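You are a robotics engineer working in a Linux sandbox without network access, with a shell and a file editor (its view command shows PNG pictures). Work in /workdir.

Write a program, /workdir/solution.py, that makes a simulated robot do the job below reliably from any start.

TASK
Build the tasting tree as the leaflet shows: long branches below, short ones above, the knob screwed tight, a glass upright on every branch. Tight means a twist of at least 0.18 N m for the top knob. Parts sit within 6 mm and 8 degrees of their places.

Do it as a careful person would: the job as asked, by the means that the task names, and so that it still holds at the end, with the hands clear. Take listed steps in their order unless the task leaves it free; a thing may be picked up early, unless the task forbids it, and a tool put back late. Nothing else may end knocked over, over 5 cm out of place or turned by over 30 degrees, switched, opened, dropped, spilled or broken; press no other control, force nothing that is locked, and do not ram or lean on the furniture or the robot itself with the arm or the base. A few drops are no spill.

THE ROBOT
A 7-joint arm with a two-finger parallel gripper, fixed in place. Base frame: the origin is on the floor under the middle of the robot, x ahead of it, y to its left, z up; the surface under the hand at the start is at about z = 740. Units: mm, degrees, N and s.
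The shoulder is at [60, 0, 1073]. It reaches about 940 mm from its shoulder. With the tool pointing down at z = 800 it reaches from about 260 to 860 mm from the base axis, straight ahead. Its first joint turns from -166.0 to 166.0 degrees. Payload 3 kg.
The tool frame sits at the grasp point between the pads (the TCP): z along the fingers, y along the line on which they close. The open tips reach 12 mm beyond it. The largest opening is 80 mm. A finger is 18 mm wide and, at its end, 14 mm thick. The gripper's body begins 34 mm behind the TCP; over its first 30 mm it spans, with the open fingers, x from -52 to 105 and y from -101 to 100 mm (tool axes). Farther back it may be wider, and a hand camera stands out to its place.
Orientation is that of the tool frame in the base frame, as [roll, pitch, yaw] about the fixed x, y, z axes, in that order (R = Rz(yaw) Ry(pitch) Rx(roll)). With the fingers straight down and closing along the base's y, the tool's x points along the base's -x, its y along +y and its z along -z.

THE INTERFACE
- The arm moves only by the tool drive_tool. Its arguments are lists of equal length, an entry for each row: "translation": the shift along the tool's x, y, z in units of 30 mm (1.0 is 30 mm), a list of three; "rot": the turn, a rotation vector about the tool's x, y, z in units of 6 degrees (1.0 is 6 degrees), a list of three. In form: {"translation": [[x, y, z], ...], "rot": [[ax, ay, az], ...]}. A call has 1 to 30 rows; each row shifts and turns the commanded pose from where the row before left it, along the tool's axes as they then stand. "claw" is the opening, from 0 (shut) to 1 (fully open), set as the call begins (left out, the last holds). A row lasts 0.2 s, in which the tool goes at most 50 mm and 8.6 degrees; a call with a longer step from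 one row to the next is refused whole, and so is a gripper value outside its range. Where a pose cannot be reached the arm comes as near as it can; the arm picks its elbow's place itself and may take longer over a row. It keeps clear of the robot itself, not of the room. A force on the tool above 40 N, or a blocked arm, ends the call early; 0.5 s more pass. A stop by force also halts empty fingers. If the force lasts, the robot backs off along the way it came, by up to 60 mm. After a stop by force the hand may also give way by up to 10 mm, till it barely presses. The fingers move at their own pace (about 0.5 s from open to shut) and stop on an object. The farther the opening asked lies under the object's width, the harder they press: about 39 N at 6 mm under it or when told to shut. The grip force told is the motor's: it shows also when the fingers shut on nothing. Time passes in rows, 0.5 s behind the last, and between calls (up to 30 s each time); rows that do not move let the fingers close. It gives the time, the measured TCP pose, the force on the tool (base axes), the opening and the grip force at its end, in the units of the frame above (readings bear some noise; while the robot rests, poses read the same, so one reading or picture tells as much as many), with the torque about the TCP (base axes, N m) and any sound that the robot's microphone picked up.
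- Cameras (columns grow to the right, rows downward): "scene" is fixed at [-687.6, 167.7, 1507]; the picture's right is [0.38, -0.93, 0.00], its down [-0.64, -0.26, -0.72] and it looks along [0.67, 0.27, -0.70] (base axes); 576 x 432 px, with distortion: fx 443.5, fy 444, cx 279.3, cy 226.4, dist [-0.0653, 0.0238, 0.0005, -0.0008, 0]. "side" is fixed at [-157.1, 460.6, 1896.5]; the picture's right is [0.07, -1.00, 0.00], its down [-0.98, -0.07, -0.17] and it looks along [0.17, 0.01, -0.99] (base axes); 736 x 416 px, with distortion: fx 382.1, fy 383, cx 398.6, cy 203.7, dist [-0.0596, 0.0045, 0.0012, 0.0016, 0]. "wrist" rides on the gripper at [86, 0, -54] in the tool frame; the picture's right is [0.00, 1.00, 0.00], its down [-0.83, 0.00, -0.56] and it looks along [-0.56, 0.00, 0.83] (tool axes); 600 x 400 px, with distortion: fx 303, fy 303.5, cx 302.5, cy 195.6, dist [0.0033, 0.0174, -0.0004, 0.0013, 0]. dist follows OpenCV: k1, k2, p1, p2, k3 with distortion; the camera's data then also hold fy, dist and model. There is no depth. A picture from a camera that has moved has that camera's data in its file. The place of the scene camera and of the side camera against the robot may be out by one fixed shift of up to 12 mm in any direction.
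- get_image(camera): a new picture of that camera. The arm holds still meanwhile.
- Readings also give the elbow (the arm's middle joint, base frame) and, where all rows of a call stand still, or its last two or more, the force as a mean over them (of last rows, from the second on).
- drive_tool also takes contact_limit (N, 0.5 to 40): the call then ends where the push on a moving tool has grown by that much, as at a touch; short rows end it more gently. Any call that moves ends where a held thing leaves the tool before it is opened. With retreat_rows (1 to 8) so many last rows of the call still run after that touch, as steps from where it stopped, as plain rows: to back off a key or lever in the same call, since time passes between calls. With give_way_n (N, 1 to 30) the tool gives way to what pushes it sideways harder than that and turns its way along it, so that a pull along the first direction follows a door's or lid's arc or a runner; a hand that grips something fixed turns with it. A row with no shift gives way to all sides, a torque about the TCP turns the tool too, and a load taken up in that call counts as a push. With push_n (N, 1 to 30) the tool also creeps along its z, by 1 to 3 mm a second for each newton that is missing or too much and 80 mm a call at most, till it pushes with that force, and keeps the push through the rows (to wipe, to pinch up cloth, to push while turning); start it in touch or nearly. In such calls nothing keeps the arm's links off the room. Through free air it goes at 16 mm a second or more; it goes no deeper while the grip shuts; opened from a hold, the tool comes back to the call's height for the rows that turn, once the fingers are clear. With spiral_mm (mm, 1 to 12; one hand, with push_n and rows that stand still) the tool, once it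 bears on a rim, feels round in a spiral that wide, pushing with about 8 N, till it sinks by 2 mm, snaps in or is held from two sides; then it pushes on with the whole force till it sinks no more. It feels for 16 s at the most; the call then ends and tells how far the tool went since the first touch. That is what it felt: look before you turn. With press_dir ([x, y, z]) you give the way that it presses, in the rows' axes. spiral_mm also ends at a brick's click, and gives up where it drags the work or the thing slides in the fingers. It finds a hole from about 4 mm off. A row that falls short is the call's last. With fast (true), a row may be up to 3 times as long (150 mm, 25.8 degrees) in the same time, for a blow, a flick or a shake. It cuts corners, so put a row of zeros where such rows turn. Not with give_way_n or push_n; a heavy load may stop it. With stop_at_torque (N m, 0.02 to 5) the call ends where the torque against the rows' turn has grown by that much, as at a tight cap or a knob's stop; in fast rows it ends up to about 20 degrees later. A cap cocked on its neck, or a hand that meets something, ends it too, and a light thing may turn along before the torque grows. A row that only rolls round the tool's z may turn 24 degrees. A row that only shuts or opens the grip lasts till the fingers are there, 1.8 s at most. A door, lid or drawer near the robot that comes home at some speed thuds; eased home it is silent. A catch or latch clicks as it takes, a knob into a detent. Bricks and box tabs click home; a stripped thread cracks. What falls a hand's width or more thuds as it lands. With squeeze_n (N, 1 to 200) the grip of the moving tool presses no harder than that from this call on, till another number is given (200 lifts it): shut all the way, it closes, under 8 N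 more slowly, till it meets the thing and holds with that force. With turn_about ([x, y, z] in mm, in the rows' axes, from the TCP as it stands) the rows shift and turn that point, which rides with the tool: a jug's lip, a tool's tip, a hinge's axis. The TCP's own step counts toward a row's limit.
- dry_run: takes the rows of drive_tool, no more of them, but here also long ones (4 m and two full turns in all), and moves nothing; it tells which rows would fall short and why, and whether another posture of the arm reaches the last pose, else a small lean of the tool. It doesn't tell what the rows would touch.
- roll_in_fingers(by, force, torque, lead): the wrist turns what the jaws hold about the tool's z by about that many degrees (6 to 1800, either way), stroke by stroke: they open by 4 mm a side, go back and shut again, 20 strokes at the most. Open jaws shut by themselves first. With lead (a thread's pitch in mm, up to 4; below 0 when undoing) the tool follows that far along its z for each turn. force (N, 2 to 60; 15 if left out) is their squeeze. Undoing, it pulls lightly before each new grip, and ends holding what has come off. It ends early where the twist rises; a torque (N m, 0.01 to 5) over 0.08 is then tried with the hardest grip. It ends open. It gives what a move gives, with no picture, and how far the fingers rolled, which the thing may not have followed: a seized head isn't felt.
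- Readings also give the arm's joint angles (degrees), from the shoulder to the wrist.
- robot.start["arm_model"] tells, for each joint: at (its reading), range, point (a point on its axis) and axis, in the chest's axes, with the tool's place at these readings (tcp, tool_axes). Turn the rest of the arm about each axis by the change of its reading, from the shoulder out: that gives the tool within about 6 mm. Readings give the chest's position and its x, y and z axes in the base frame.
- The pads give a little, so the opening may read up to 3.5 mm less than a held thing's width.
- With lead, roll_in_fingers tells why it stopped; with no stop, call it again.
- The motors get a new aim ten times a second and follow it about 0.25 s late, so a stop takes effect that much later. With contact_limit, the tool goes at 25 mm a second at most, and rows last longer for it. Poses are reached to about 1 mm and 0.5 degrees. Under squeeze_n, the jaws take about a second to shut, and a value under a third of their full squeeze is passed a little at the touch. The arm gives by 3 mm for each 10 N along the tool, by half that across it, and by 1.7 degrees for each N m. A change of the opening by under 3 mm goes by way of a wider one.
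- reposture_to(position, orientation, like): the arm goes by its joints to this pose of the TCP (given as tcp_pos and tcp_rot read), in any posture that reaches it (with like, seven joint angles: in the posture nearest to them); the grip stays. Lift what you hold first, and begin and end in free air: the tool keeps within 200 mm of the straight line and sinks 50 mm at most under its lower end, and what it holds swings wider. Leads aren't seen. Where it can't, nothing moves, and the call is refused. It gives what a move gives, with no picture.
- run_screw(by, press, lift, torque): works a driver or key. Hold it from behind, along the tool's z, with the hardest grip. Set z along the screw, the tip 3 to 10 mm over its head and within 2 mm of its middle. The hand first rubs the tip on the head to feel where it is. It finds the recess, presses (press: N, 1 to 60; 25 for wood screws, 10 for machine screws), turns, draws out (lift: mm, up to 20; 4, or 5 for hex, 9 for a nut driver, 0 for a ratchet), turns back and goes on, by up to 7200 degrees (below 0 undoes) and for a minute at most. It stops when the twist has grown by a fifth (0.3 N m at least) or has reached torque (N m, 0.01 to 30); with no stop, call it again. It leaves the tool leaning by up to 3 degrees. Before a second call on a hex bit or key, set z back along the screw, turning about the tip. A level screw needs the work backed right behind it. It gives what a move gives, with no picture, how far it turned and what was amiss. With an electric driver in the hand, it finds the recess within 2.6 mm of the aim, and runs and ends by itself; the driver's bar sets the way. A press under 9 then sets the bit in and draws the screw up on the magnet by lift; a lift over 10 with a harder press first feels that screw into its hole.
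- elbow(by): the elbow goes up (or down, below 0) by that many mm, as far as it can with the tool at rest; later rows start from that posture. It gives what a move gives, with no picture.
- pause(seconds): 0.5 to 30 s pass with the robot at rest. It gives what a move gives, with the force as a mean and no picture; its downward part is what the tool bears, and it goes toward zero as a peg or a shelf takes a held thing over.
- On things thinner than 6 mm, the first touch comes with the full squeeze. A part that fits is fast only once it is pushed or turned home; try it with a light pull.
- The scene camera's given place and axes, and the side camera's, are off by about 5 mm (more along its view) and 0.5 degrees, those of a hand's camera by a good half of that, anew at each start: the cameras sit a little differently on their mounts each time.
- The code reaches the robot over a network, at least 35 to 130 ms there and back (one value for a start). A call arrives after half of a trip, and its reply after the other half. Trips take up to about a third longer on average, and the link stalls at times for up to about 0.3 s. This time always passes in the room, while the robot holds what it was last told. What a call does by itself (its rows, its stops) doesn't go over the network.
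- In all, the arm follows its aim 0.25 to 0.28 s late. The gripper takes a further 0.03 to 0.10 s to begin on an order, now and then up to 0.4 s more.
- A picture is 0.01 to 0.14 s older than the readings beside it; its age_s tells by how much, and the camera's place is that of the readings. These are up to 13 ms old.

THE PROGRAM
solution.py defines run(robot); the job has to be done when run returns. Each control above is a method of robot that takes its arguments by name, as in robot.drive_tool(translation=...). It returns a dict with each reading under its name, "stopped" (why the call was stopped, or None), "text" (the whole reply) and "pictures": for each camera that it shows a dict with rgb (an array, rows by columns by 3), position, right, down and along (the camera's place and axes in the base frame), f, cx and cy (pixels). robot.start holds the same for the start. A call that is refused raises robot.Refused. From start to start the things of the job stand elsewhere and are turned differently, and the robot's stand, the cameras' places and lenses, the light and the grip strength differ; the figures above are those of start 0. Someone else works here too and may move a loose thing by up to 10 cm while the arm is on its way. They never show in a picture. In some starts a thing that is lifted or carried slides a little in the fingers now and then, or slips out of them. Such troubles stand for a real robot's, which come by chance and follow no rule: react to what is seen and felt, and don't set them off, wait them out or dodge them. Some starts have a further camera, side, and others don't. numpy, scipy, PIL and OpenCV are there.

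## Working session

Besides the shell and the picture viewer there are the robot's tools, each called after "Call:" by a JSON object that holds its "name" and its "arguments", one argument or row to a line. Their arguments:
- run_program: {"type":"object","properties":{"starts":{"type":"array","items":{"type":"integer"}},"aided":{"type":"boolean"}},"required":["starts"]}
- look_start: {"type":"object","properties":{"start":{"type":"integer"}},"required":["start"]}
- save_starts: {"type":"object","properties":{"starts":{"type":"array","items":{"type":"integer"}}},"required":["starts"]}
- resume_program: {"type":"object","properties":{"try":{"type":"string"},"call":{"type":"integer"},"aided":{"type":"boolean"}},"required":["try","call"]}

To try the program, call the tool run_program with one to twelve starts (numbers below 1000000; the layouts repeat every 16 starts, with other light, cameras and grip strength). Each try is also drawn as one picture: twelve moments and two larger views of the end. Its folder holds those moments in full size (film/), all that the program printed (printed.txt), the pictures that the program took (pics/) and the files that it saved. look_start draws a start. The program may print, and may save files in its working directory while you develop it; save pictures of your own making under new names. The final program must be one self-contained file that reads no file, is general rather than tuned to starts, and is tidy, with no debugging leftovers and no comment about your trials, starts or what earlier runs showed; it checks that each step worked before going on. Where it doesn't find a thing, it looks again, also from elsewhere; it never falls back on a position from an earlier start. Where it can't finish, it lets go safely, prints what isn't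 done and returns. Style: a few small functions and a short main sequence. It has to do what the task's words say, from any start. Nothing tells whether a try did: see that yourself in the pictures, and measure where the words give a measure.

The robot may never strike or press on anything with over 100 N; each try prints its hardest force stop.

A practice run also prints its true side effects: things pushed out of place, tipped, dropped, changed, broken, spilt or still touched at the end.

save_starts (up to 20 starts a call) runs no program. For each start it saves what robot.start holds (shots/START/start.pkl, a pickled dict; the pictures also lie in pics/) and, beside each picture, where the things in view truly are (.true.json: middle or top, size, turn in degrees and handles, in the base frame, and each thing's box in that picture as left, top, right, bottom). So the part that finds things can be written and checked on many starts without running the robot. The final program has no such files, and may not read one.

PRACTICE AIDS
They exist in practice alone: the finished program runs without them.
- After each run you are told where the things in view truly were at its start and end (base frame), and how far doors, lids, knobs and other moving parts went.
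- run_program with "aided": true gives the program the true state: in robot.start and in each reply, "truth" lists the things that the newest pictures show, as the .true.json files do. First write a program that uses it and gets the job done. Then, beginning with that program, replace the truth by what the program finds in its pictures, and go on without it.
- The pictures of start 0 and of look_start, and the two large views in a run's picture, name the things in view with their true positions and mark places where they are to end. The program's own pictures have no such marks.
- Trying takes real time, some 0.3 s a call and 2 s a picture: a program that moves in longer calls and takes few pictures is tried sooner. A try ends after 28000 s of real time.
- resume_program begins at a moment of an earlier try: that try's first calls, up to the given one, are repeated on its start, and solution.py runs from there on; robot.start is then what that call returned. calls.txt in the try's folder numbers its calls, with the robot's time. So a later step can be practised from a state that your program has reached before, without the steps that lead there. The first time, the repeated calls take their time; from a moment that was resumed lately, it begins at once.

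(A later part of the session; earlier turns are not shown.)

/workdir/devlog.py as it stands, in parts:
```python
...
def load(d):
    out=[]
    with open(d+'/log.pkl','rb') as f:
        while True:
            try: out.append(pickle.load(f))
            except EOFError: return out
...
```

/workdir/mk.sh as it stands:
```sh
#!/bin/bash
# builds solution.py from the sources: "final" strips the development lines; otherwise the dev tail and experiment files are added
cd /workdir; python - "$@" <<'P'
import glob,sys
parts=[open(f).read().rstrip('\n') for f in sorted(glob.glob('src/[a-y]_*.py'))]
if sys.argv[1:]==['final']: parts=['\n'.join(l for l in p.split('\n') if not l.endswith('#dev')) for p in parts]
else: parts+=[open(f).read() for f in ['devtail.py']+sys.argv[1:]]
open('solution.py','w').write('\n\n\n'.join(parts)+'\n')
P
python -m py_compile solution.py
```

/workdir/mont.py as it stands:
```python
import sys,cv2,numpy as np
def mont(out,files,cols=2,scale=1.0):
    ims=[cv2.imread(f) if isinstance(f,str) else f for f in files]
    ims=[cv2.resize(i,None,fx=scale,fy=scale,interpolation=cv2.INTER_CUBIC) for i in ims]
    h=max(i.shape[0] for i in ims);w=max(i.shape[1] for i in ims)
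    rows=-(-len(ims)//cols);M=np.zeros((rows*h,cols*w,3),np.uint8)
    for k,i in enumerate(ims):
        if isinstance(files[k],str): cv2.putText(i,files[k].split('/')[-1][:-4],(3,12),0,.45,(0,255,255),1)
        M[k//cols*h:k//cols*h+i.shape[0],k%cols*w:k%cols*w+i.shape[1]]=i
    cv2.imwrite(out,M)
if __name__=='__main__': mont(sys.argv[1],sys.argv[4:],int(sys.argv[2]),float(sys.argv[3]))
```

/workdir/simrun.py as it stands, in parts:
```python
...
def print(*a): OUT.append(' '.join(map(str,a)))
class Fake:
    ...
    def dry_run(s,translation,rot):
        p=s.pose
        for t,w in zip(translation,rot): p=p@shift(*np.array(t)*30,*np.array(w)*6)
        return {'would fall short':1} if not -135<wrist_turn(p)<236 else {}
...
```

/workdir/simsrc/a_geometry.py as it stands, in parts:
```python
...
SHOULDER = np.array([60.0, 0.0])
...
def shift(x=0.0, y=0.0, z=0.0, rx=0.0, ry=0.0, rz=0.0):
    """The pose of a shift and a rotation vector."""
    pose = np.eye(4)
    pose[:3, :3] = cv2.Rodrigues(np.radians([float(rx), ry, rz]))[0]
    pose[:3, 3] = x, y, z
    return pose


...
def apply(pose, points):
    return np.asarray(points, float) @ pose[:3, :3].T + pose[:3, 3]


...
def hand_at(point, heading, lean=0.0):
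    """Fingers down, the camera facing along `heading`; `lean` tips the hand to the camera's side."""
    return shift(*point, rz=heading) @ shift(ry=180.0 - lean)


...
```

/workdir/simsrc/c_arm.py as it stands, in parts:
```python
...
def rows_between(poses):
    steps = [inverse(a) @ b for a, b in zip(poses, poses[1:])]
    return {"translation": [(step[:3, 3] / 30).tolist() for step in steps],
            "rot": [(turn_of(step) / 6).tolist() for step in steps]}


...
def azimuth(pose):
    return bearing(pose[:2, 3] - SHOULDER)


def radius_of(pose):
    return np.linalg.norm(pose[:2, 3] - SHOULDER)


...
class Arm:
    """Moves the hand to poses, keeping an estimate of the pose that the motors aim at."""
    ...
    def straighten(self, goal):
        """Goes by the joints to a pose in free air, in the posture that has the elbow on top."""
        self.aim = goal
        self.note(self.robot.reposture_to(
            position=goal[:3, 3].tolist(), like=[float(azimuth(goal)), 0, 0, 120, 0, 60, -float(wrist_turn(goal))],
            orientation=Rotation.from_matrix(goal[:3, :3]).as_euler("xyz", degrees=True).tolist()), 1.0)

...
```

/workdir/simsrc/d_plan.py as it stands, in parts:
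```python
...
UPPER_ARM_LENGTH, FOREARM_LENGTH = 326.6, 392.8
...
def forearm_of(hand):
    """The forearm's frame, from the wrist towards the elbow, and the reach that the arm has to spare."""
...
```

```bash
cd /workdir; grep -n -i -E "setback|fell short|unwind|Moving|CK|WAY" runs/029_start17/printed.txt | head -70; cat jl.py; cat sim.py | head -120
```

```text
7:WAY [-15. -75.   0.]
8:Moving the foot to where the tree has room.
23:Moving a short branch to a free spot.
28:Moving a short branch to a free spot.
33:CK p0 call 84 t 209.3 real 256
43:CK p1 call 104 t 260.0 real 314
44:  unwind [ 22.  -9.  53. 122.   8.  64. -51.] 264.5 [ 76.  -6.   1. 122.   0.  63. -45.] 266.9
45:  fell short -39 -39 [151.3, -5.4, -32.4, 140.6, -4.5, 44.1, 35.0]
46:Setback: the long branch is out of reach.
53:CK p1 call 130 t 306.5 real 367
54:  fell short -39 -39 [109.8, -3.2, 7.4, 140.5, 4.2, 45.2, 41.1]
55:Setback: the long branch is out of reach.
56:Setback: it found no way there; nothing moved.
63:CK p1 call 156 t 362.5 real 426
64:  fell short -39 -39 [10.2, 9.2, 111.4, 141.6, -12.6, 43.1, 49.2]
65:Setback: it found no way there; nothing moved.
66:Setback: it found no way there; nothing moved.
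67:Setback: it found no way there; nothing moved.
"joint log: jl.py dir a b"
exec(open('/workdir/lib.py').read())
import sys
L=devlog.load(sys.argv[1]);a,b=int(sys.argv[2]),int(sys.argv[3]);aim=None
for i,(n,k,r) in enumerate(L):
    if not a<=i<=b: continue
    if n=='get_image': print(i,'img');continue
    if n=='dry_run': print(i,'dry',len(k['rot']),r['text'][:330].replace('\n',' | ') if isinstance(r,dict) else r);continue
    if not isinstance(r,dict): print(i,n,r);continue
    p=pose_of(r)
    print(i,n[:5],len(k.get('rot',[])),'t',r['clock'],'az %.0f r %.0f z %.0f turn %.0f tilt %.0f'%(azimuth(p),radius_of(p),p[2,3],wrist_turn(p),180-tilt_of(p)),np.round(r['joint angles']).astype(int),r['wrist_force'],(r['stopped'] or '')[:70],{x:y for x,y in r.items() if 'short' in x or 'limit' in x} or '')
"offline: the planner and the paths, on a kinematic stand-in"
exec(open('/workdir/lib.py').read())
import sys,time,builtins
def trace(*a): pass
def tell(*a): pass
def save(*a): pass
LOG=[];OUT=[]
def print(*a): OUT.append(' '.join(map(str,a)))
class Fake:
    class Refused(Exception): pass
    def __init__(s,start):
        s.pose=pose_of(start);s.w=80;s.clock=0;s.turn=wrist_turn(s.pose);s.start=s.reply();s.cell=None;s.min={}
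    def reply(s):
        return dict(tcp_pos=s.pose[:3,3].tolist(),tcp_rot=Rotation.from_matrix(s.pose[:3,:3]).as_euler('xyz',degrees=True).tolist(),gripper_width=s.w,wrist_force=[0,0,0],stopped=None,clock=s.clock,**{'joint angles':[0]*6+[-s.turn]})
    def note(s,k,v):
        import inspect as I
        if v<s.min.get(k,(1e9,))[0]: s.min[k]=(round(float(v),1),len(s.cell.places(True)),[f.function for f in I.stack(0) if f.function in('pick','set_down','look_at_tree','lower','tighten','look_round','release')][:1])
    def drive_tool(s,translation,rot,claw=None,**k):
        assert len(translation)<=30
        c=s.cell
        if claw is not None: s.w=claw*80 if claw else 0
        if c.held and s.w==0: s.w=HANDLING[c.held.kind].width
        others=[p for p in c.besides(c.held) if p is not TARGET[0]];room=Room(others);room.boxes=np.array([(b.frame[:3,3],b.half) for b in PALM+fingers(s.w or HANDLING[TARGET[0].kind].width if TARGET[0] else s.w or 30)])
        for t,w in zip(translation,rot):
            assert np.linalg.norm(t)*30<=50 and np.linalg.norm(w)*6<=8.6
            s.pose=s.pose@shift(*np.array(t)*30,*np.array(w)*6);s.clock+=.2
            s.turn+=wrap(wrist_turn(s.pose)-s.turn)
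            if np.any(t) or np.any(w):
                if TARGET[1]: continue
                s.note('hand',room.gap(s.pose) if s.pose[2,3]>770 or room.gap(s.pose)<2 else 30);(room.gap(s.pose)<1) and OUT.append(f'way hit {len(c.places(True))} z{s.pose[2,3]:.0f} w{s.w} {c.held and c.held.kind} {[p.kind for p in others if (lambda r:(setattr(r,"boxes",room.boxes),r.gap(s.pose))[1])(Room([p]))<1][:2]}');s.note('crook',-10*forearm_of(s.pose)[0][:3,2]@s.pose[:3,2]);s.note('spare',forearm_of(s.pose)[1]);s.note('wrist',min(s.turn+135,235-s.turn))
                if c.held:
                    P=s.pose@inverse(c.grip);near=np.linalg.norm((P[:3,3]-c.tree.at)[:2])<110 and np.hypot(*t[:2])<.2
                    s.note('held',Room([p for p in others if not(near and p is c.tree)]).gap_round(c.held.kind,P))
        s.clock+=.5;return s.reply()
    def dry_run(s,translation,rot):
        p=s.pose
        for t,w in zip(translation,rot): p=p@shift(*np.array(t)*30,*np.array(w)*6)
        return {'would fall short':1} if not -135<wrist_turn(p)<236 else {}
TARGET=[None,False]
_reach=reach_for
def reach_for(cell,part,grip):
    TARGET[0]=part;return _reach(cell,part,grip)
_pick=pick
def pick(cell,part,plan):
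    LOG.append((part.kind,round(float(np.degrees(np.arccos(-plan.grip[2,2]))))));_pick(cell,part,plan);TARGET[0]=None
Cell.look=lambda s:None
Cell.refit=lambda *a:True
def check_hold(*a): pass
def check_grip(*a): pass
def support(*a): return 1,100
def push_home(cell,seat): cell.arm.move(raised(seat@cell.grip,HANDLING[cell.held.kind].stop),5.);return True
def roll_tight(cell): return True
_t=tighten
_sf=shift_foot
def shift_foot(cell,way):
    OUT.append(f'way {way}');TARGET[1]=True;_sf(cell,way);TARGET[:]=None,False
def tighten(cell,place):
    TARGET[1]=True;_t(cell,place);TARGET[1]=False
def layout(s):
    try: return pickle.load(open(f'v/lay{s}.pkl','rb'))
    except FileNotFoundError: pass
    V,L=views_of(survey_dir(s),pickle.load(open(f'v/mount{s}.pkl','rb')))
    d=dict(start={k:L[0][2][k] for k in('tcp_pos','tcp_rot')},table=table_top(V[:7],20.),P=[(k,p) for k,p,sc in pickle.load(open(f'v/parts{s}.pkl','rb')) if sc>.45])
    pickle.dump(d,open(f'v/lay{s}.pkl','wb'));return d
def simulate(s,seed=0,edit=None):
    d=layout(s);P=[Part(k,p.copy()) for k,p in d['P']];robot=Fake(d['start']);cell=robot.cell=Cell(robot);LOG.clear();OUT.clear()
    cell.leaflet=[p for p in P if p.kind=='leaflet'][0];cell.tree=[p for p in P if p.kind=='foot'][0];cell.loose=[p for p in P if p.kind not in('foot','leaflet')];cell.table=d['table']
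    rng=np.random.default_rng(seed*100+s);note=''
    if seed:
        m=cell.tree if seed%2 else cell.loose[rng.integers(19)];old=m.pose;eq=ConvexHull(cell.table[:,:2]).equations
        for _ in range(300):
            m.pose=shift(rz=rng.uniform(0,360))@shift(rng.uniform(40,100));m.pose=shift(*m.pose[:3,3])@old@shift(rz=rng.uniform(-25,25))
            if Room(cell.besides(m)).gap_round(m.kind,m.pose)>4 and (m.cloud[:,:2]@eq[:,:2].T+eq[:,2]).max()<0 and KDTree(m.cloud[:,:2]).query(cell.leaflet.cloud[:,:2])[0].min()>6: break
        else: m.pose=old
        note=f'moved {m.kind} by {distance(old,m.pose):.0f}'
    if edit: note+=edit(cell,rng)
    cell.survey=lambda:cell.look_round(np.r_[cell.tree.at[:2],cell.top()-105]);cell.inspect=cell.survey
    t=time.time();res='ok'
    try: build(cell)
    except Trouble as e: res='FAIL '+str(e)
    builtins.print(s,seed,note,res,len(cell.places(True)),'foot r',round(radius_of(cell.tree.pose)),'parks',sum('Moving a' in o for o in OUT),[o for o in OUT if 'way' in o][:3],'t',round(robot.clock),'cpu',round(time.time()-t),robot.min,''.join(f'{k[0]}{l or ""} ' for k,l in LOG),flush=True)
    return cell
if __name__=='__main__':
    for seed in eval(sys.argv[2]):
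        for s in eval(sys.argv[1]): simulate(s,seed)
```

```bash
cd /workdir; python jl.py runs/029_start17 104 175 | cut -c1-330; cat ik.py
```

```text
104 img
105 drive 15 t 264.5 az 78 r 520 z 1089 turn 45 tilt 0 [ 22  -9  53 122   8  64 -51] [-0.5, -0.3, 0.2]  
106 repos 0 t 266.9 az 78 r 520 z 1090 turn 45 tilt 0 [ 76  -6   1 122   0  63 -45] [0.1, -0.7, 0.3]  
107 dry 5 every row is in reach
108 dry 6 would fall short: row 3 (row 3: the arm would meet the robot's body; short by 38.0 mm and 1.0 degrees; another posture of the arm reaches the last pose)
109 dry 8 every row is in reach
110 drive 21 t 271.8 az 119 r 470 z 968 turn -32 tilt 0 [151  -5 -32 141  -4  44  35] [-0.1, 0.1, 0.2]  
111 drive 9 t 272.7 az 119 r 470 z 968 turn -32 tilt 0 [151  -5 -32 141  -4  44  35] [0.5, 1.1, 0.1]  
112 drive 5 t 274.3 az 119 r 470 z 968 turn -32 tilt 0 [151  -5 -32 141  -4  44  35] [-0.4, -0.6, -0.1]  
113 drive 3 t 275.8 az 119 r 470 z 968 turn -32 tilt 0 [151  -5 -32 141  -4  44  35] [0.1, 0.0, 0.0]  
114 drive 9 t 278.5 az 110 r 492 z 1186 turn 0 tilt 17 [135  -1 -25 100   0  98   0] [-0.3, 0.0, 0.6]  
115 img
116 drive 8 t 280.9 az 85 r 494 z 1186 turn -0 tilt 17 [118  -1 -32 100   0  98   0] [-0.6, 0.8, 0.0]  
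117 img
118 drive 8 t 283.5 az 60 r 495 z 1183 turn 0 tilt 17 [100  -1 -40 100   0  97   0] [0.6, 1.0, 0.0]  
119 img
120 drive 8 t 285.9 az 35 r 494 z 1184 turn -0 tilt 17 [ 85  -1 -49 100  -1  97   1] [-0.2, 0.0, 0.0]  
121 img
122 drive 17 t 291.0 az 62 r 510 z 1072 turn 88 tilt 8 [102  -7 -36 125 -14  63 -77] [0.0, 0.0, 0.4]  
123 drive 16 t 294.8 az 86 r 525 z 964 turn 171 tilt 0 [ 109    5  -24  130    3   45 -173] [-0.8, 0.5, 0.5]  
124 img
125 drive 15 t 298.7 az 89 r 470 z 971 turn 88 tilt 25 [108  -2 -12 138 -32  54 -59] [0.3, 0.2, -0.7]  
126 img
127 drive 16 t 302.7 az 87 r 416 z 963 turn 0 tilt 0 [103 -13 -16 151  -6  43   4] [0.9, 0.9, 0.3]  
128 img
129 drive 15 t 306.5 az 85 r 474 z 972 turn -78 tilt 25 [ 94   0 -16 134  28  58  53] [0.0, 0.4, 0.9]  
130 img
131 dry 4 every row is in reach
132 dry 6 every row is in reach
133 drive 22 t 319.0 az 118 r 465 z 956 turn -45 tilt 4 [110  -3   7 140   4  45  41] [0.5, -0.1, -0.2]  
134 drive 13 t 321.4 az 120 r 466 z 956 turn -43 tilt 2 [158  -4 -39 141  -2  44  44] [0.3, -0.4, 0.9]  
135 drive 5 t 323.0 az 120 r 466 z 956 turn -43 tilt 3 [158  -4 -39 141  -1  44  44] [0.7, 0.5, 0.9]  
136 drive 3 t 324.5 az 120 r 466 z 956 turn -43 tilt 3 [158  -4 -39 141  -1  44  44] [-0.1, 0.1, -0.3]  
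137 drive 15 t 328.1 az 119 r 519 z 1091 turn 45 tilt 0 [143  -6 -23 122  -3  63 -43] [-0.1, -0.5, -0.7]  
138 reposture_to ('it found no way there; nothing moved',)
139 drive 5 t 329.8 az 119 r 519 z 1091 turn 45 tilt 0 [143  -6 -23 122  -3  63 -43] [0.1, 0.8, 0.4]  
140 drive 3 t 331.3 az 119 r 519 z 1091 turn 45 tilt 0 [143  -6 -23 122  -3  63 -43] [0.7, -1.2, 0.4]  
141 drive 11 t 334.3 az 110 r 495 z 1186 turn 0 tilt 17 [133  -1 -23 100   0  98   0] [0.0, 0.0, -0.1]  
142 img
143 drive 8 t 336.7 az 85 r 494 z 1185 turn 0 tilt 17 [116  -1 -31 100   0  98   0] [0.6, 0.0, 1.3]  
144 img
145 drive 8 t 339.2 az 60 r 495 z 1185 turn -0 tilt 17 [100  -1 -39 100   0  98   1] [-0.2, 0.4, -0.2]  
146 img
147 drive 8 t 341.7 az 35 r 495 z 1187 turn 0 tilt 17 [ 83  -1 -48 100   0  98   0] [0.1, -0.5, -0.1]  
148 img
149 drive 17 t 347.0 az 61 r 510 z 1070 turn 89 tilt 8 [100  -7 -35 126 -14  62 -78] [0.2, -0.4, 0.1]  
150 drive 16 t 350.8 az 86 r 525 z 963 turn 171 tilt 0 [ 108    5  -22  130    2   45 -173] [0.4, -0.1, 0.6]  
151 img
152 drive 15 t 354.6 az 89 r 472 z 971 turn 88 tilt 25 [107  -2 -11 137 -32  54 -60] [0.1, -0.5, 0.6]  
153 img
154 drive 16 t 358.7 az 87 r 417 z 964 turn -0 tilt 0 [100 -13 -13 151  -4  42   3] [0.1, 1.1, -0.4]  
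155 img
156 drive 15 t 362.5 az 85 r 474 z 972 turn -78 tilt 25 [ 91   0 -13 134  28  58  53] [0.0, -0.2, 0.1]  
157 img
158 dry 4 every row is in reach
159 dry 6 every row is in reach
160 drive 22 t 378.6 az 122 r 466 z 953 turn -40 tilt 1 [ 10   9 111 142 -13  43  49] [1.4, 0.8, -0.6]  
161 drive 7 t 380.6 az 122 r 519 z 1090 turn -39 tilt 0 [  9  13 116 122 -12  65  49] [0.6, -0.6, 0.1]  
162 reposture_to ('it found no way there; nothing moved',)
163 drive 5 t 382.3 az 122 r 519 z 1091 turn -39 tilt 0 [  9  13 116 122 -12  65  49] [0.3, 0.1, 0.4]  
164 drive 3 t 383.6 az 122 r 519 z 1091 turn -39 tilt 0 [  9  13 116 122 -12  65  49] [-0.1, 0.4, -0.2]  
165 drive 15 t 387.4 az 122 r 519 z 1090 turn 45 tilt 0 [ 24  26 106 121 -26  69 -25] [0.2, 0.0, -0.7]  
166 reposture_to ('it found no way there; nothing moved',)
167 drive 5 t 389.1 az 122 r 519 z 1090 turn 45 tilt 0 [ 24  26 106 121 -26  69 -25] [-0.5, -0.2, 0.5]  
168 drive 3 t 390.6 az 122 r 519 z 1090 turn 45 tilt 0 [ 24  26 106 121 -26  69 -25] [-0.3, 0.7, 0.6]  
169 drive 1 t 391.4 az 122 r 519 z 1090 turn 45 tilt 0 [ 24  26 106 121 -26  69 -25] [-0.2, 0.7, 0.0]  
170 reposture_to ('it found no way there; nothing moved',)
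171 drive 5 t 393.1 az 122 r 519 z 1090 turn 45 tilt 0 [ 24  26 106 121 -26  69 -25] [0.4, -0.2, -0.3]  
172 drive 3 t 394.6 az 122 r 519 z 1090 turn 45 tilt 0 [ 24  26 106 121 -26  69 -25] [0.9, -0.1, -0.5]  
"offline IK from the arm model"
from scipy.optimize import least_squares
import pickle,devlog
AM=pickle.load(open('/workdir/runs/028_start36/log.pkl','rb'))[2]['arm_model']
def fk(q):
    T=np.eye(4)
    for a,at,p,ax in zip(q,AM['at'],AM['point'],AM['axis']):
        ax=np.array(ax)/np.linalg.norm(ax)
        T=T@shift(*p)@shift(0,0,0,*(ax*(a-at)))@shift(*-np.array(p))
    H=np.eye(4);H[:3,:3]=np.array(AM['tool_axes']).T;H[:3,3]=AM['tcp']
    return shift(z=1073)@T@H
RG=np.array(AM['range'])
def ik(hand,q0=None,w3=0.02):
    q0=np.array([azimuth(hand),30,0,90,0,70,-wrist_turn(hand)] if q0 is None else q0,float);q0=np.clip(q0,RG[:,0]+1,RG[:,1]-1)
    def f(q):
        e=inverse(hand)@fk(q);return np.r_[e[:3,3],4*turn_of(e),w3*q[2]]
    s=least_squares(f,q0,bounds=(RG[:,0],RG[:,1]));return s.x,np.linalg.norm(s.fun[:6])
def load_ck(f):
    d=pickle.load(open(f,'rb'))
    class R: start=dict(tcp_pos=[0,0,0],tcp_rot=[0,0,0])
    c=Cell(R);P=[p and Part(*p) for p in d['parts']];c.leaflet,c.tree,c.held,c.loose=P[0],P[1],P[2],P[3:]
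    for k,v in d['st'].items(): setattr(c,k,v)
    for pl,po in zip([p for s in c.steps for p in s],d['places']): c.fill(pl,po)
    c.arm.aim=d['aim'];return c
```

```bash
cd /workdir; cat > x_map.py <<'E'
import re
def run(robot):
    arm=Arm(robot);res={}
    P=lambda az,r,z,turn,lean=0: hand_at(apply(shift(*SHOULDER,rz=az),[r,0,z]),az+turn,lean)
    arm.straighten(P(85,520,1090,45))
    AZ=list(range(95,146,5))
    for turn,lean in ((45,0),(-40,0),(170,0)):
        for r in (390,460,530,600,680,760):
            line=[]
            for z in (765,825,890,960,1035,1110):
                poses=[arm.aim,P(85,r,z,turn,lean)]+[P(a,r,z,turn,lean) for a in AZ]
                t=robot.dry_run(**rows_between(poses))['text']
                m=re.search(r'row (\d+): ([^;]*)',t)
                line.append('ok     ' if not m else '%3d %s'%(([85]+AZ)[int(m.group(1))-1],'bod' if 'body' in m.group(2) else 'oth'))
                res[turn,r,z]=t
            print(turn,r,' | '.join(line),[round(apply(forearm_of(P(110,r,z,turn))[0],[FOREARM_LENGTH,0,0])[2]) for z in (765,825,890,960,1035,1110)],flush=True)
    pickle.dump(res,open('res.pkl','wb'))
E
./mk.sh x_map.py; python - <<'E'
exec(open('/workdir/lib.py').read())
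for s in range(16):
    P=[(k,p) for k,p,sc in pickle.load(open(f'v/parts{s}.pkl','rb')) if sc>.45]
    print(s,sorted([(round(azimuth(p)),round(radius_of(p)),k[:2]) for k,p in P if k!='leaflet'])[-4:])
E
```

```text
0 [(120, 716, 'lo'), (122, 449, 'sh'), (129, 793, 'lo'), (130, 449, 'lo')]
1 [(110, 795, 'lo'), (113, 548, 'lo'), (119, 508, 'lo'), (135, 641, 'lo')]
2 [(71, 610, 'sh'), (72, 687, 'lo'), (77, 626, 'lo'), (94, 578, 'lo')]
3 [(108, 446, 'sh'), (112, 642, 'lo'), (117, 590, 'lo'), (129, 534, 'lo')]
4 [(114, 786, 'lo'), (119, 580, 'lo'), (123, 735, 'lo'), (132, 550, 'lo')]
5 [(102, 610, 'sh'), (107, 697, 'lo'), (108, 582, 'lo'), (114, 526, 'lo')]
6 [(113, 653, 'lo'), (116, 467, 'lo'), (119, 590, 'lo'), (125, 432, 'lo')]
7 [(108, 670, 'lo'), (108, 768, 'lo'), (112, 603, 'lo'), (113, 506, 'lo')]
8 [(109, 564, 'sh'), (118, 576, 'lo'), (123, 687, 'lo'), (125, 418, 'lo')]
9 [(113, 697, 'lo'), (118, 392, 'lo'), (129, 568, 'lo'), (139, 443, 'lo')]
10 [(107, 449, 'sh'), (112, 527, 'lo'), (114, 718, 'lo'), (123, 555, 'lo')]
11 [(65, 601, 'lo'), (69, 803, 'lo'), (80, 527, 'lo'), (94, 539, 'lo')]
12 [(119, 545, 'sh'), (120, 665, 'lo'), (125, 384, 'sl'), (131, 618, 'lo')]
13 [(99, 448, 'sh'), (101, 529, 'lo'), (107, 594, 'lo'), (112, 476, 'lo')]
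14 [(110, 636, 'lo'), (111, 384, 'sh'), (111, 543, 'lo'), (116, 395, 'lo')]
15 [(107, 483, 'sh'), (111, 645, 'lo'), (119, 794, 'lo'), (126, 563, 'lo')]
```

Call:
{"name": "run_program", "arguments": {
  "starts": [17,0,5,10]
}}

```text
start 17: the program ran to its end; ended at 15 s after 109 calls; force stops 0; side effects: none; picture: runs/030_start17/film.png
truly, at the start (base frame, mm): tree foot middle [101.0, 546.0, 827.0], turned -104.0 degrees; trunk sleeve middle [103.0, 354.0, 775.0], turned 120.0 degrees; upper hub middle [201.0, 362.0, 752.0], turned 15.0 degrees; long branch middle [-193.0, 391.0, 755.0], turned -96.0 degrees; tasting glass middle [364.0, 541.0, 774.0], turned 174.0 degrees; long branch middle [-361.0, 495.0, 755.0], turned 53.0 degrees; tasting glass middle [632.0, 608.0, 774.0], turned 86.0 degrees; long branch middle [-203.0, 516.0, 755.0], turned 168.0 degrees; tasting glass middle [292.0, 383.0, 774.0], turned 171.0 degrees; long branch middle [-209.0, 698.0, 755.0], turned -84.0 degrees; tasting glass middle [556.0, 368.0, 774.0], turned 99.0 degrees; short branch middle [-2.0, 380.0, 755.0], turned -169.0 degrees; tasting glass middle [440.0, 338.0, 774.0], turned -43.0 degrees; short branch middle [-54.0, 466.0, 755.0], turned 176.0 degrees; tasting glass middle [494.0, 511.0, 774.0], turned 86.0 degrees; short branch middle [-68.0, 554.0, 755.0], turned -171.0 degrees
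truly, at the end (base frame, mm): tree foot middle [101.0, 546.0, 827.0], turned -104.0 degrees; trunk sleeve middle [103.0, 354.0, 775.0], turned 120.0 degrees; upper hub middle [201.0, 362.0, 752.0], turned 15.0 degrees; long branch middle [-193.0, 391.0, 755.0], turned -96.0 degrees; tasting glass middle [364.0, 541.0, 774.0], turned 174.0 degrees; long branch middle [-361.0, 495.0, 755.0], turned 53.0 degrees; tasting glass middle [632.0, 608.0, 774.0], turned 86.0 degrees; long branch middle [-203.0, 516.0, 755.0], turned 168.0 degrees; tasting glass middle [292.0, 383.0, 774.0], turned 171.0 degrees; long branch middle [-209.0, 698.0, 755.0], turned -84.0 degrees; tasting glass middle [556.0, 368.0, 774.0], turned 99.0 degrees; short branch middle [-2.0, 380.0, 755.0], turned -169.0 degrees; tasting glass middle [440.0, 338.0, 774.0], turned -43.0 degrees; short branch middle [-54.0, 466.0, 755.0], turned 176.0 degrees; tasting glass middle [494.0, 511.0, 774.0], turned 86.0 degrees; short branch middle [-68.0, 554.0, 755.0], turned -171.0 degrees
45 390 130 bod | 125 bod | 120 bod | 120 bod | 120 bod | 120 bod [1347, 1379, 1397, 1399, 1394, 1388]
45 460 135 bod | 135 bod | 130 bod | 120 bod | 125 bod | 125 bod [1329, 1361, 1384, 1396, 1399, 1399]
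45 530 ok      | ok      | 145 bod | 140 bod | 120 bod | 125 bod [1305, 1338, 1363, 1380, 1390, 1395]
45 600 ok      | ok      | ok      | ok      | ok      | ok      [1274, 1307, 1334, 1355, 1368, 1375]
45 680 ok      | ok      | ok      | ok      | ok      | ok      [1225, 1258, 1287, 1310, 1325, 1332]
45 760 ok      | ok      | ok      | ok      | 145 bod | 140 bod [1146, 1182, 1212, 1234, 1242, 1218]
-40 390 130 bod | 125 bod | 115 bod | 120 bod | 120 bod | 120 bod [1347, 1379, 1397, 1399, 1394, 1388]
-40 460 135 bod | 135 bod | 130 bod | 120 bod | 125 bod | 125 bod [1329, 1361, 1384, 1396, 1399, 1399]
-40 530 ok      | ok      | 145 bod | 140 bod | 120 bod | 125 bod [1305, 1338, 1363, 1380, 1390, 1395]
-40 600 ok      | ok      | ok      | ok      | ok      | ok      [1274, 1307, 1334, 1355, 1368, 1375]
-40 680 ok      | ok      | ok      | ok      | ok      | ok      [1225, 1258, 1287, 1310, 1325, 1332]
-40 760 ok      | ok      | ok      | ok      | 145 bod | 140 bod [1146, 1182, 1212, 1234, 1242, 1218]
170 390 135 bod | 125 bod | 120 bod | 120 bod | 120 bod | 120 bod [1347, 1379, 1397, 1399, 1394, 1388]
170 460 140 bod | 135 bod | 130 bod | 120 bod | 125 bod | 125 bod [1329, 1361, 1384, 1396, 1399, 1399]
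170 530 ok      | ok      | ok      | 145 bod | 120 bod | 125 bod [1305, 1338, 1363, 1380, 1390, 1395]
170 600 ok      | ok      | ok      | ok      | ok      | ok      [1274, 1307, 1334, 1355, 1368, 1375]
170 680 ok      | ok      | ok      | ok      | ok      | ok      [1225, 1258, 1287, 1310, 1325, 1332]
170 760 ok      | ok      | ok      | ok      | ok      | 140 bod [1146, 1182, 1212, 1234, 1242, 1218]

start 0: the program ran to its end; ended at 15 s after 109 calls; force stops 0; side effects: none; picture: runs/030_start0/film.png
truly, at the start (base frame, mm): tree foot middle [26.0, 573.0, 827.0], turned -9.0 degrees; trunk sleeve middle [222.0, 544.0, 775.0], turned -141.0 degrees; upper hub middle [28.0, 370.0, 752.0], turned 48.0 degrees; long branch middle [-280.0, 357.0, 755.0], turned 168.0 degrees; tasting glass middle [429.0, 474.0, 774.0], turned 180.0 degrees; long branch middle [-292.0, 569.0, 755.0], turned -83.0 degrees; tasting glass middle [556.0, 566.0, 774.0], turned 154.0 degrees; long branch middle [-275.0, 724.0, 755.0], turned -81.0 degrees; tasting glass middle [345.0, 373.0, 774.0], turned -39.0 degrees; long branch middle [-403.0, 580.0, 755.0], turned -53.0 degrees; tasting glass middle [220.0, 620.0, 774.0], turned 71.0 degrees; short branch middle [-164.0, 416.0, 755.0], turned 65.0 degrees; tasting glass middle [247.0, 411.0, 774.0], turned 111.0 degrees; short branch middle [-60.0, 400.0, 755.0], turned 95.0 degrees; tasting glass middle [155.0, 401.0, 774.0], turned -8.0 degrees; short branch middle [-133.0, 529.0, 755.0], turned -163.0 degrees
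truly, at the end (base frame, mm): tree foot middle [26.0, 573.0, 827.0], turned -9.0 degrees; trunk sleeve middle [222.0, 544.0, 775.0], turned -141.0 degrees; upper hub middle [28.0, 370.0, 752.0], turned 48.0 degrees; long branch middle [-280.0, 357.0, 755.0], turned 168.0 degrees; tasting glass middle [429.0, 474.0, 774.0], turned 180.0 degrees; long branch middle [-292.0, 569.0, 755.0], turned -83.0 degrees; tasting glass middle [556.0, 566.0, 774.0], turned 154.0 degrees; long branch middle [-275.0, 724.0, 755.0], turned -81.0 degrees; tasting glass middle [345.0, 373.0, 774.0], turned -39.0 degrees; long branch middle [-403.0, 580.0, 755.0], turned -53.0 degrees; tasting glass middle [220.0, 620.0, 774.0], turned 71.0 degrees; short branch middle [-164.0, 416.0, 755.0], turned 65.0 degrees; tasting glass middle [247.0, 411.0, 774.0], turned 111.0 degrees; short branch middle [-60.0, 400.0, 755.0], turned 95.0 degrees; tasting glass middle [155.0, 401.0, 774.0], turned -8.0 degrees; short branch middle [-133.0, 529.0, 755.0], turned -163.0 degrees
45 390 130 bod | 125 bod | 120 bod | 120 bod | 120 bod | 120 bod [1347, 1379, 1397, 1399, 1394, 1388]
45 460 135 bod | 135 bod | 130 bod | 120 bod | 125 bod | 125 bod [1329, 1361, 1384, 1396, 1399, 1399]
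45 530 ok      | ok      | 145 bod | 140 bod | 120 bod | 125 bod [1305, 1338, 1363, 1380, 1390, 1395]
45 600 ok      | ok      | ok      | ok      | ok      | ok      [1274, 1307, 1334, 1355, 1368, 1375]
45 680 ok      | ok      | ok      | ok      | ok      | ok      [1225, 1258, 1287, 1310, 1325, 1332]
45 760 ok      | ok      | ok      | ok      | 145 bod | 140 bod [1146, 1182, 1212, 1234, 1242, 1218]
-40 390 130 bod | 125 bod | 115 bod | 120 bod | 120 bod | 120 bod [1347, 1379, 1397, 1399, 1394, 1388]
-40 460 135 bod | 135 bod | 130 bod | 120 bod | 125 bod | 125 bod [1329, 1361, 1384, 1396, 1399, 1399]
-40 530 ok      | ok      | 145 bod | 140 bod | 120 bod | 125 bod [1305, 1338, 1363, 1380, 1390, 1395]
-40 600 ok      | ok      | ok      | ok      | ok      | ok      [1274, 1307, 1334, 1355, 1368, 1375]
-40 680 ok      | ok      | ok      | ok      | ok      | ok      [1225, 1258, 1287, 1310, 1325, 1332]
-40 760 ok      | ok      | ok      | ok      | 145 bod | 140 bod [1146, 1182, 1212, 1234, 1242, 1218]
170 390 135 bod | 125 bod | 120 bod | 120 bod | 120 bod | 120 bod [1347, 1379, 1397, 1399, 1394, 1388]
170 460 140 bod | 135 bod | 130 bod | 120 bod | 125 bod | 125 bod [1329, 1361, 1384, 1396, 1399, 1399]
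170 530 ok      | ok      | ok      | 140 bod | 120 bod | 125 bod [1305, 1338, 1363, 1380, 1390, 1395]
170 600 ok      | ok      | ok      | ok      | ok      | ok      [1274, 1307, 1334, 1355, 1368, 1375]
170 680 ok      | ok      | ok      | ok      | ok      | ok      [1225, 1258, 1287, 1310, 1325, 1332]
170 760 ok      | ok      | ok      | ok      | ok      | 140 bod [1146, 1182, 1212, 1234, 1242, 1218]

start 5: the program ran to its end; ended at 11 s after 109 calls; force stops 0; side effects: none; picture: runs/030_start5/film.png
truly, at the start (base frame, mm): tree foot middle [151.0, 635.0, 827.0], turned 88.0 degrees; trunk sleeve middle [173.0, 743.0, 775.0], turned 0.0 degrees; upper hub middle [409.0, 723.0, 752.0], turned 12.0 degrees; long branch middle [-201.0, 478.0, 755.0], turned -174.0 degrees; tasting glass middle [275.0, 540.0, 774.0], turned 1.0 degrees; long branch middle [-167.0, 563.0, 755.0], turned 170.0 degrees; tasting glass middle [280.0, 706.0, 774.0], turned -117.0 degrees; long branch middle [-192.0, 657.0, 755.0], turned -170.0 degrees; tasting glass middle [491.0, 498.0, 774.0], turned -6.0 degrees; long branch middle [51.0, 476.0, 755.0], turned -83.0 degrees; tasting glass middle [366.0, 531.0, 774.0], turned 69.0 degrees; short branch middle [-35.0, 624.0, 755.0], turned 45.0 degrees; tasting glass middle [378.0, 453.0, 774.0], turned -100.0 degrees; short branch middle [86.0, 774.0, 755.0], turned 10.0 degrees; tasting glass middle [463.0, 609.0, 774.0], turned -86.0 degrees; short branch middle [160.0, 469.0, 755.0], turned -136.0 degrees
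truly, at the end (base frame, mm): tree foot middle [151.0, 635.0, 827.0], turned 88.0 degrees; trunk sleeve middle [173.0, 743.0, 775.0], turned 0.0 degrees; upper hub middle [409.0, 723.0, 752.0], turned 12.0 degrees; long branch middle [-201.0, 478.0, 755.0], turned -174.0 degrees; tasting glass middle [275.0, 540.0, 774.0], turned 1.0 degrees; long branch middle [-167.0, 563.0, 755.0], turned 170.0 degrees; tasting glass middle [280.0, 706.0, 774.0], turned -117.0 degrees; long branch middle [-192.0, 657.0, 755.0], turned -170.0 degrees; tasting glass middle [491.0, 498.0, 774.0], turned -6.0 degrees; long branch middle [51.0, 476.0, 755.0], turned -83.0 degrees; tasting glass middle [366.0, 531.0, 774.0], turned 69.0 degrees; short branch middle [-35.0, 624.0, 755.0], turned 45.0 degrees; tasting glass middle [378.0, 453.0, 774.0], turned -100.0 degrees; short branch middle [86.0, 774.0, 755.0], turned 10.0 degrees; tasting glass middle [463.0, 609.0, 774.0], turned -86.0 degrees; short branch middle [160.0, 469.0, 755.0], turned -136.0 degrees
45 390 130 bod | 125 bod | 120 bod | 120 bod | 120 bod | 120 bod [1347, 1379, 1397, 1399, 1394, 1388]
45 460 135 bod | 135 bod | 130 bod | 120 bod | 125 bod | 125 bod [1329, 1361, 1384, 1396, 1399, 1399]
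45 530 ok      | ok      | 145 bod | 140 bod | 120 bod | 125 bod [1305, 1338, 1363, 1380, 1390, 1395]
45 600 ok      | ok      | ok      | ok      | ok      | ok      [1274, 1307, 1334, 1355, 1368, 1375]
45 680 ok      | ok      | ok      | ok      | ok      | ok      [1225, 1258, 1287, 1310, 1325, 1332]
45 760 ok      | ok      | ok      | ok      | 145 bod | 140 bod [1146, 1182, 1212, 1234, 1242, 1218]
-40 390 130 bod | 120 bod | 115 bod | 120 bod | 120 bod | 120 bod [1347, 1379, 1397, 1399, 1394, 1388]
-40 460 135 bod | 135 bod | 130 bod | 120 bod | 125 bod | 125 bod [1329, 1361, 1384, 1396, 1399, 1399]
-40 530 ok      | ok      | 145 bod | 140 bod | 120 bod | 125 bod [1305, 1338, 1363, 1380, 1390, 1395]
-40 600 ok      | ok      | ok      | ok      | ok      | ok      [1274, 1307, 1334, 1355, 1368, 1375]
-40 680 ok      | ok      | ok      | ok      | ok      | ok      [1225, 1258, 1287, 1310, 1325, 1332]
-40 760 ok      | ok      | ok      | ok      | 145 bod | 140 bod [1146, 1182, 1212, 1234, 1242, 1218]
170 390 135 bod | 125 bod | 120 bod | 120 bod | 120 bod | 120 bod [1347, 1379, 1397, 1399, 1394, 1388]
170 460 140 bod | 135 bod | 130 bod | 120 bod | 125 bod | 125 bod [1329, 1361, 1384, 1396, 1399, 1399]
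170 530 ok      | ok      | ok      | 140 bod | 120 bod | 125 bod [1305, 1338, 1363, 1380, 1390, 1395]
170 600 ok      | ok      | ok      | ok      | ok      | ok      [1274, 1307, 1334, 1355, 1368, 1375]
170 680 ok      | ok      | ok      | ok      | ok      | ok      [1225, 1258, 1287, 1310, 1325, 1332]
170 760 ok      | ok      | ok      | ok      | ok      | 140 bod [1146, 1182, 1212, 1234, 1242, 1218]

start 10: the program ran to its end; ended at 9 s after 109 calls; force stops 0; side effects: none; picture: runs/030_start10/film.png
truly, at the start (base frame, mm): tree foot middle [196.0, 616.0, 827.0], turned -3.0 degrees; trunk sleeve middle [-49.0, 514.0, 775.0], turned -11.0 degrees; upper hub middle [236.0, 475.0, 752.0], turned -86.0 degrees; long branch middle [-246.0, 519.0, 755.0], turned 99.0 degrees; tasting glass middle [496.0, 534.0, 774.0], turned 29.0 degrees; long branch middle [-131.0, 541.0, 755.0], turned 84.0 degrees; tasting glass middle [322.0, 704.0, 774.0], turned 71.0 degrees; long branch middle [22.0, 773.0, 755.0], turned 89.0 degrees; tasting glass middle [628.0, 455.0, 774.0], turned -12.0 degrees; long branch middle [-248.0, 705.0, 755.0], turned 114.0 degrees; tasting glass middle [362.0, 578.0, 774.0], turned 59.0 degrees; short branch middle [-105.0, 431.0, 755.0], turned 179.0 degrees; tasting glass middle [512.0, 644.0, 774.0], turned 157.0 degrees; short branch middle [25.0, 520.0, 755.0], turned 50.0 degrees; tasting glass middle [399.0, 777.0, 774.0], turned 78.0 degrees; short branch middle [38.0, 632.0, 755.0], turned -144.0 degrees
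truly, at the end (base frame, mm): tree foot middle [196.0, 616.0, 827.0], turned -3.0 degrees; trunk sleeve middle [-49.0, 514.0, 775.0], turned -11.0 degrees; upper hub middle [236.0, 475.0, 752.0], turned -86.0 degrees; long branch middle [-246.0, 519.0, 755.0], turned 99.0 degrees; tasting glass middle [496.0, 534.0, 774.0], turned 29.0 degrees; long branch middle [-131.0, 541.0, 755.0], turned 84.0 degrees; tasting glass middle [322.0, 704.0, 774.0], turned 71.0 degrees; long branch middle [22.0, 773.0, 755.0], turned 89.0 degrees; tasting glass middle [628.0, 455.0, 774.0], turned -12.0 degrees; long branch middle [-248.0, 705.0, 755.0], turned 114.0 degrees; tasting glass middle [362.0, 578.0, 774.0], turned 59.0 degrees; short branch middle [-105.0, 431.0, 755.0], turned 179.0 degrees; tasting glass middle [512.0, 644.0, 774.0], turned 157.0 degrees; short branch middle [25.0, 520.0, 755.0], turned 50.0 degrees; tasting glass middle [399.0, 777.0, 774.0], turned 78.0 degrees; short branch middle [38.0, 632.0, 755.0], turned -144.0 degrees
45 390 130 bod | 125 bod | 120 bod | 120 bod | 120 bod | 120 bod [1347, 1379, 1397, 1399, 1394, 1388]
45 460 135 bod | 135 bod | 130 bod | 120 bod | 125 bod | 125 bod [1329, 1361, 1384, 1396, 1399, 1399]
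45 530 ok      | ok      | 145 bod | 140 bod | 120 bod | 125 bod [1305, 1338, 1363, 1380, 1390, 1395]
45 600 ok      | ok      | ok      | ok      | ok      | ok      [1274, 1307, 1334, 1355, 1368, 1375]
45 680 ok      | ok      | ok      | ok      | ok      | ok      [1225, 1258, 1287, 1310, 1325, 1332]
45 760 ok      | ok      | ok      | ok      | 145 bod | 140 bod [1146, 1182, 1212, 1234, 1242, 1218]
-40 390 130 bod | 120 bod | 115 bod | 120 bod | 120 bod | 120 bod [1347, 1379, 1397, 1399, 1394, 1388]
-40 460 135 bod | 135 bod | 130 bod | 120 bod | 125 bod | 125 bod [1329, 1361, 1384, 1396, 1399, 1399]
-40 530 ok      | ok      | 145 bod | 140 bod | 120 bod | 125 bod [1305, 1338, 1363, 1380, 1390, 1395]
-40 600 ok      | ok      | ok      | ok      | ok      | ok      [1274, 1307, 1334, 1355, 1368, 1375]
-40 680 ok      | ok      | ok      | ok      | ok      | ok      [1225, 1258, 1287, 1310, 1325, 1332]
-40 760 ok      | ok      | ok      | ok      | 145 bod | 140 bod [1146, 1182, 1212, 1234, 1242, 1218]
170 390 135 bod | 125 bod | 120 bod | 120 bod | 120 bod | 120 bod [1347, 1379, 1397, 1399, 1394, 1388]
170 460 140 bod | 135 bod | 130 bod | 120 bod | 125 bod | 125 bod [1329, 1361, 1384, 1396, 1399, 1399]
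170 530 ok      | ok      | ok      | 140 bod | 120 bod | 125 bod [1305, 1338, 1363, 1380, 1390, 1395]
170 600 ok      | ok      | ok      | ok      | ok      | ok      [1274, 1307, 1334, 1355, 1368, 1375]
170 680 ok      | ok      | ok      | ok      | ok      | ok      [1225, 1258, 1287, 1310, 1325, 1332]
170 760 ok      | ok      | ok      | ok      | ok      | 140 bod [1146, 1182, 1212, 1234, 1242, 1218]
```

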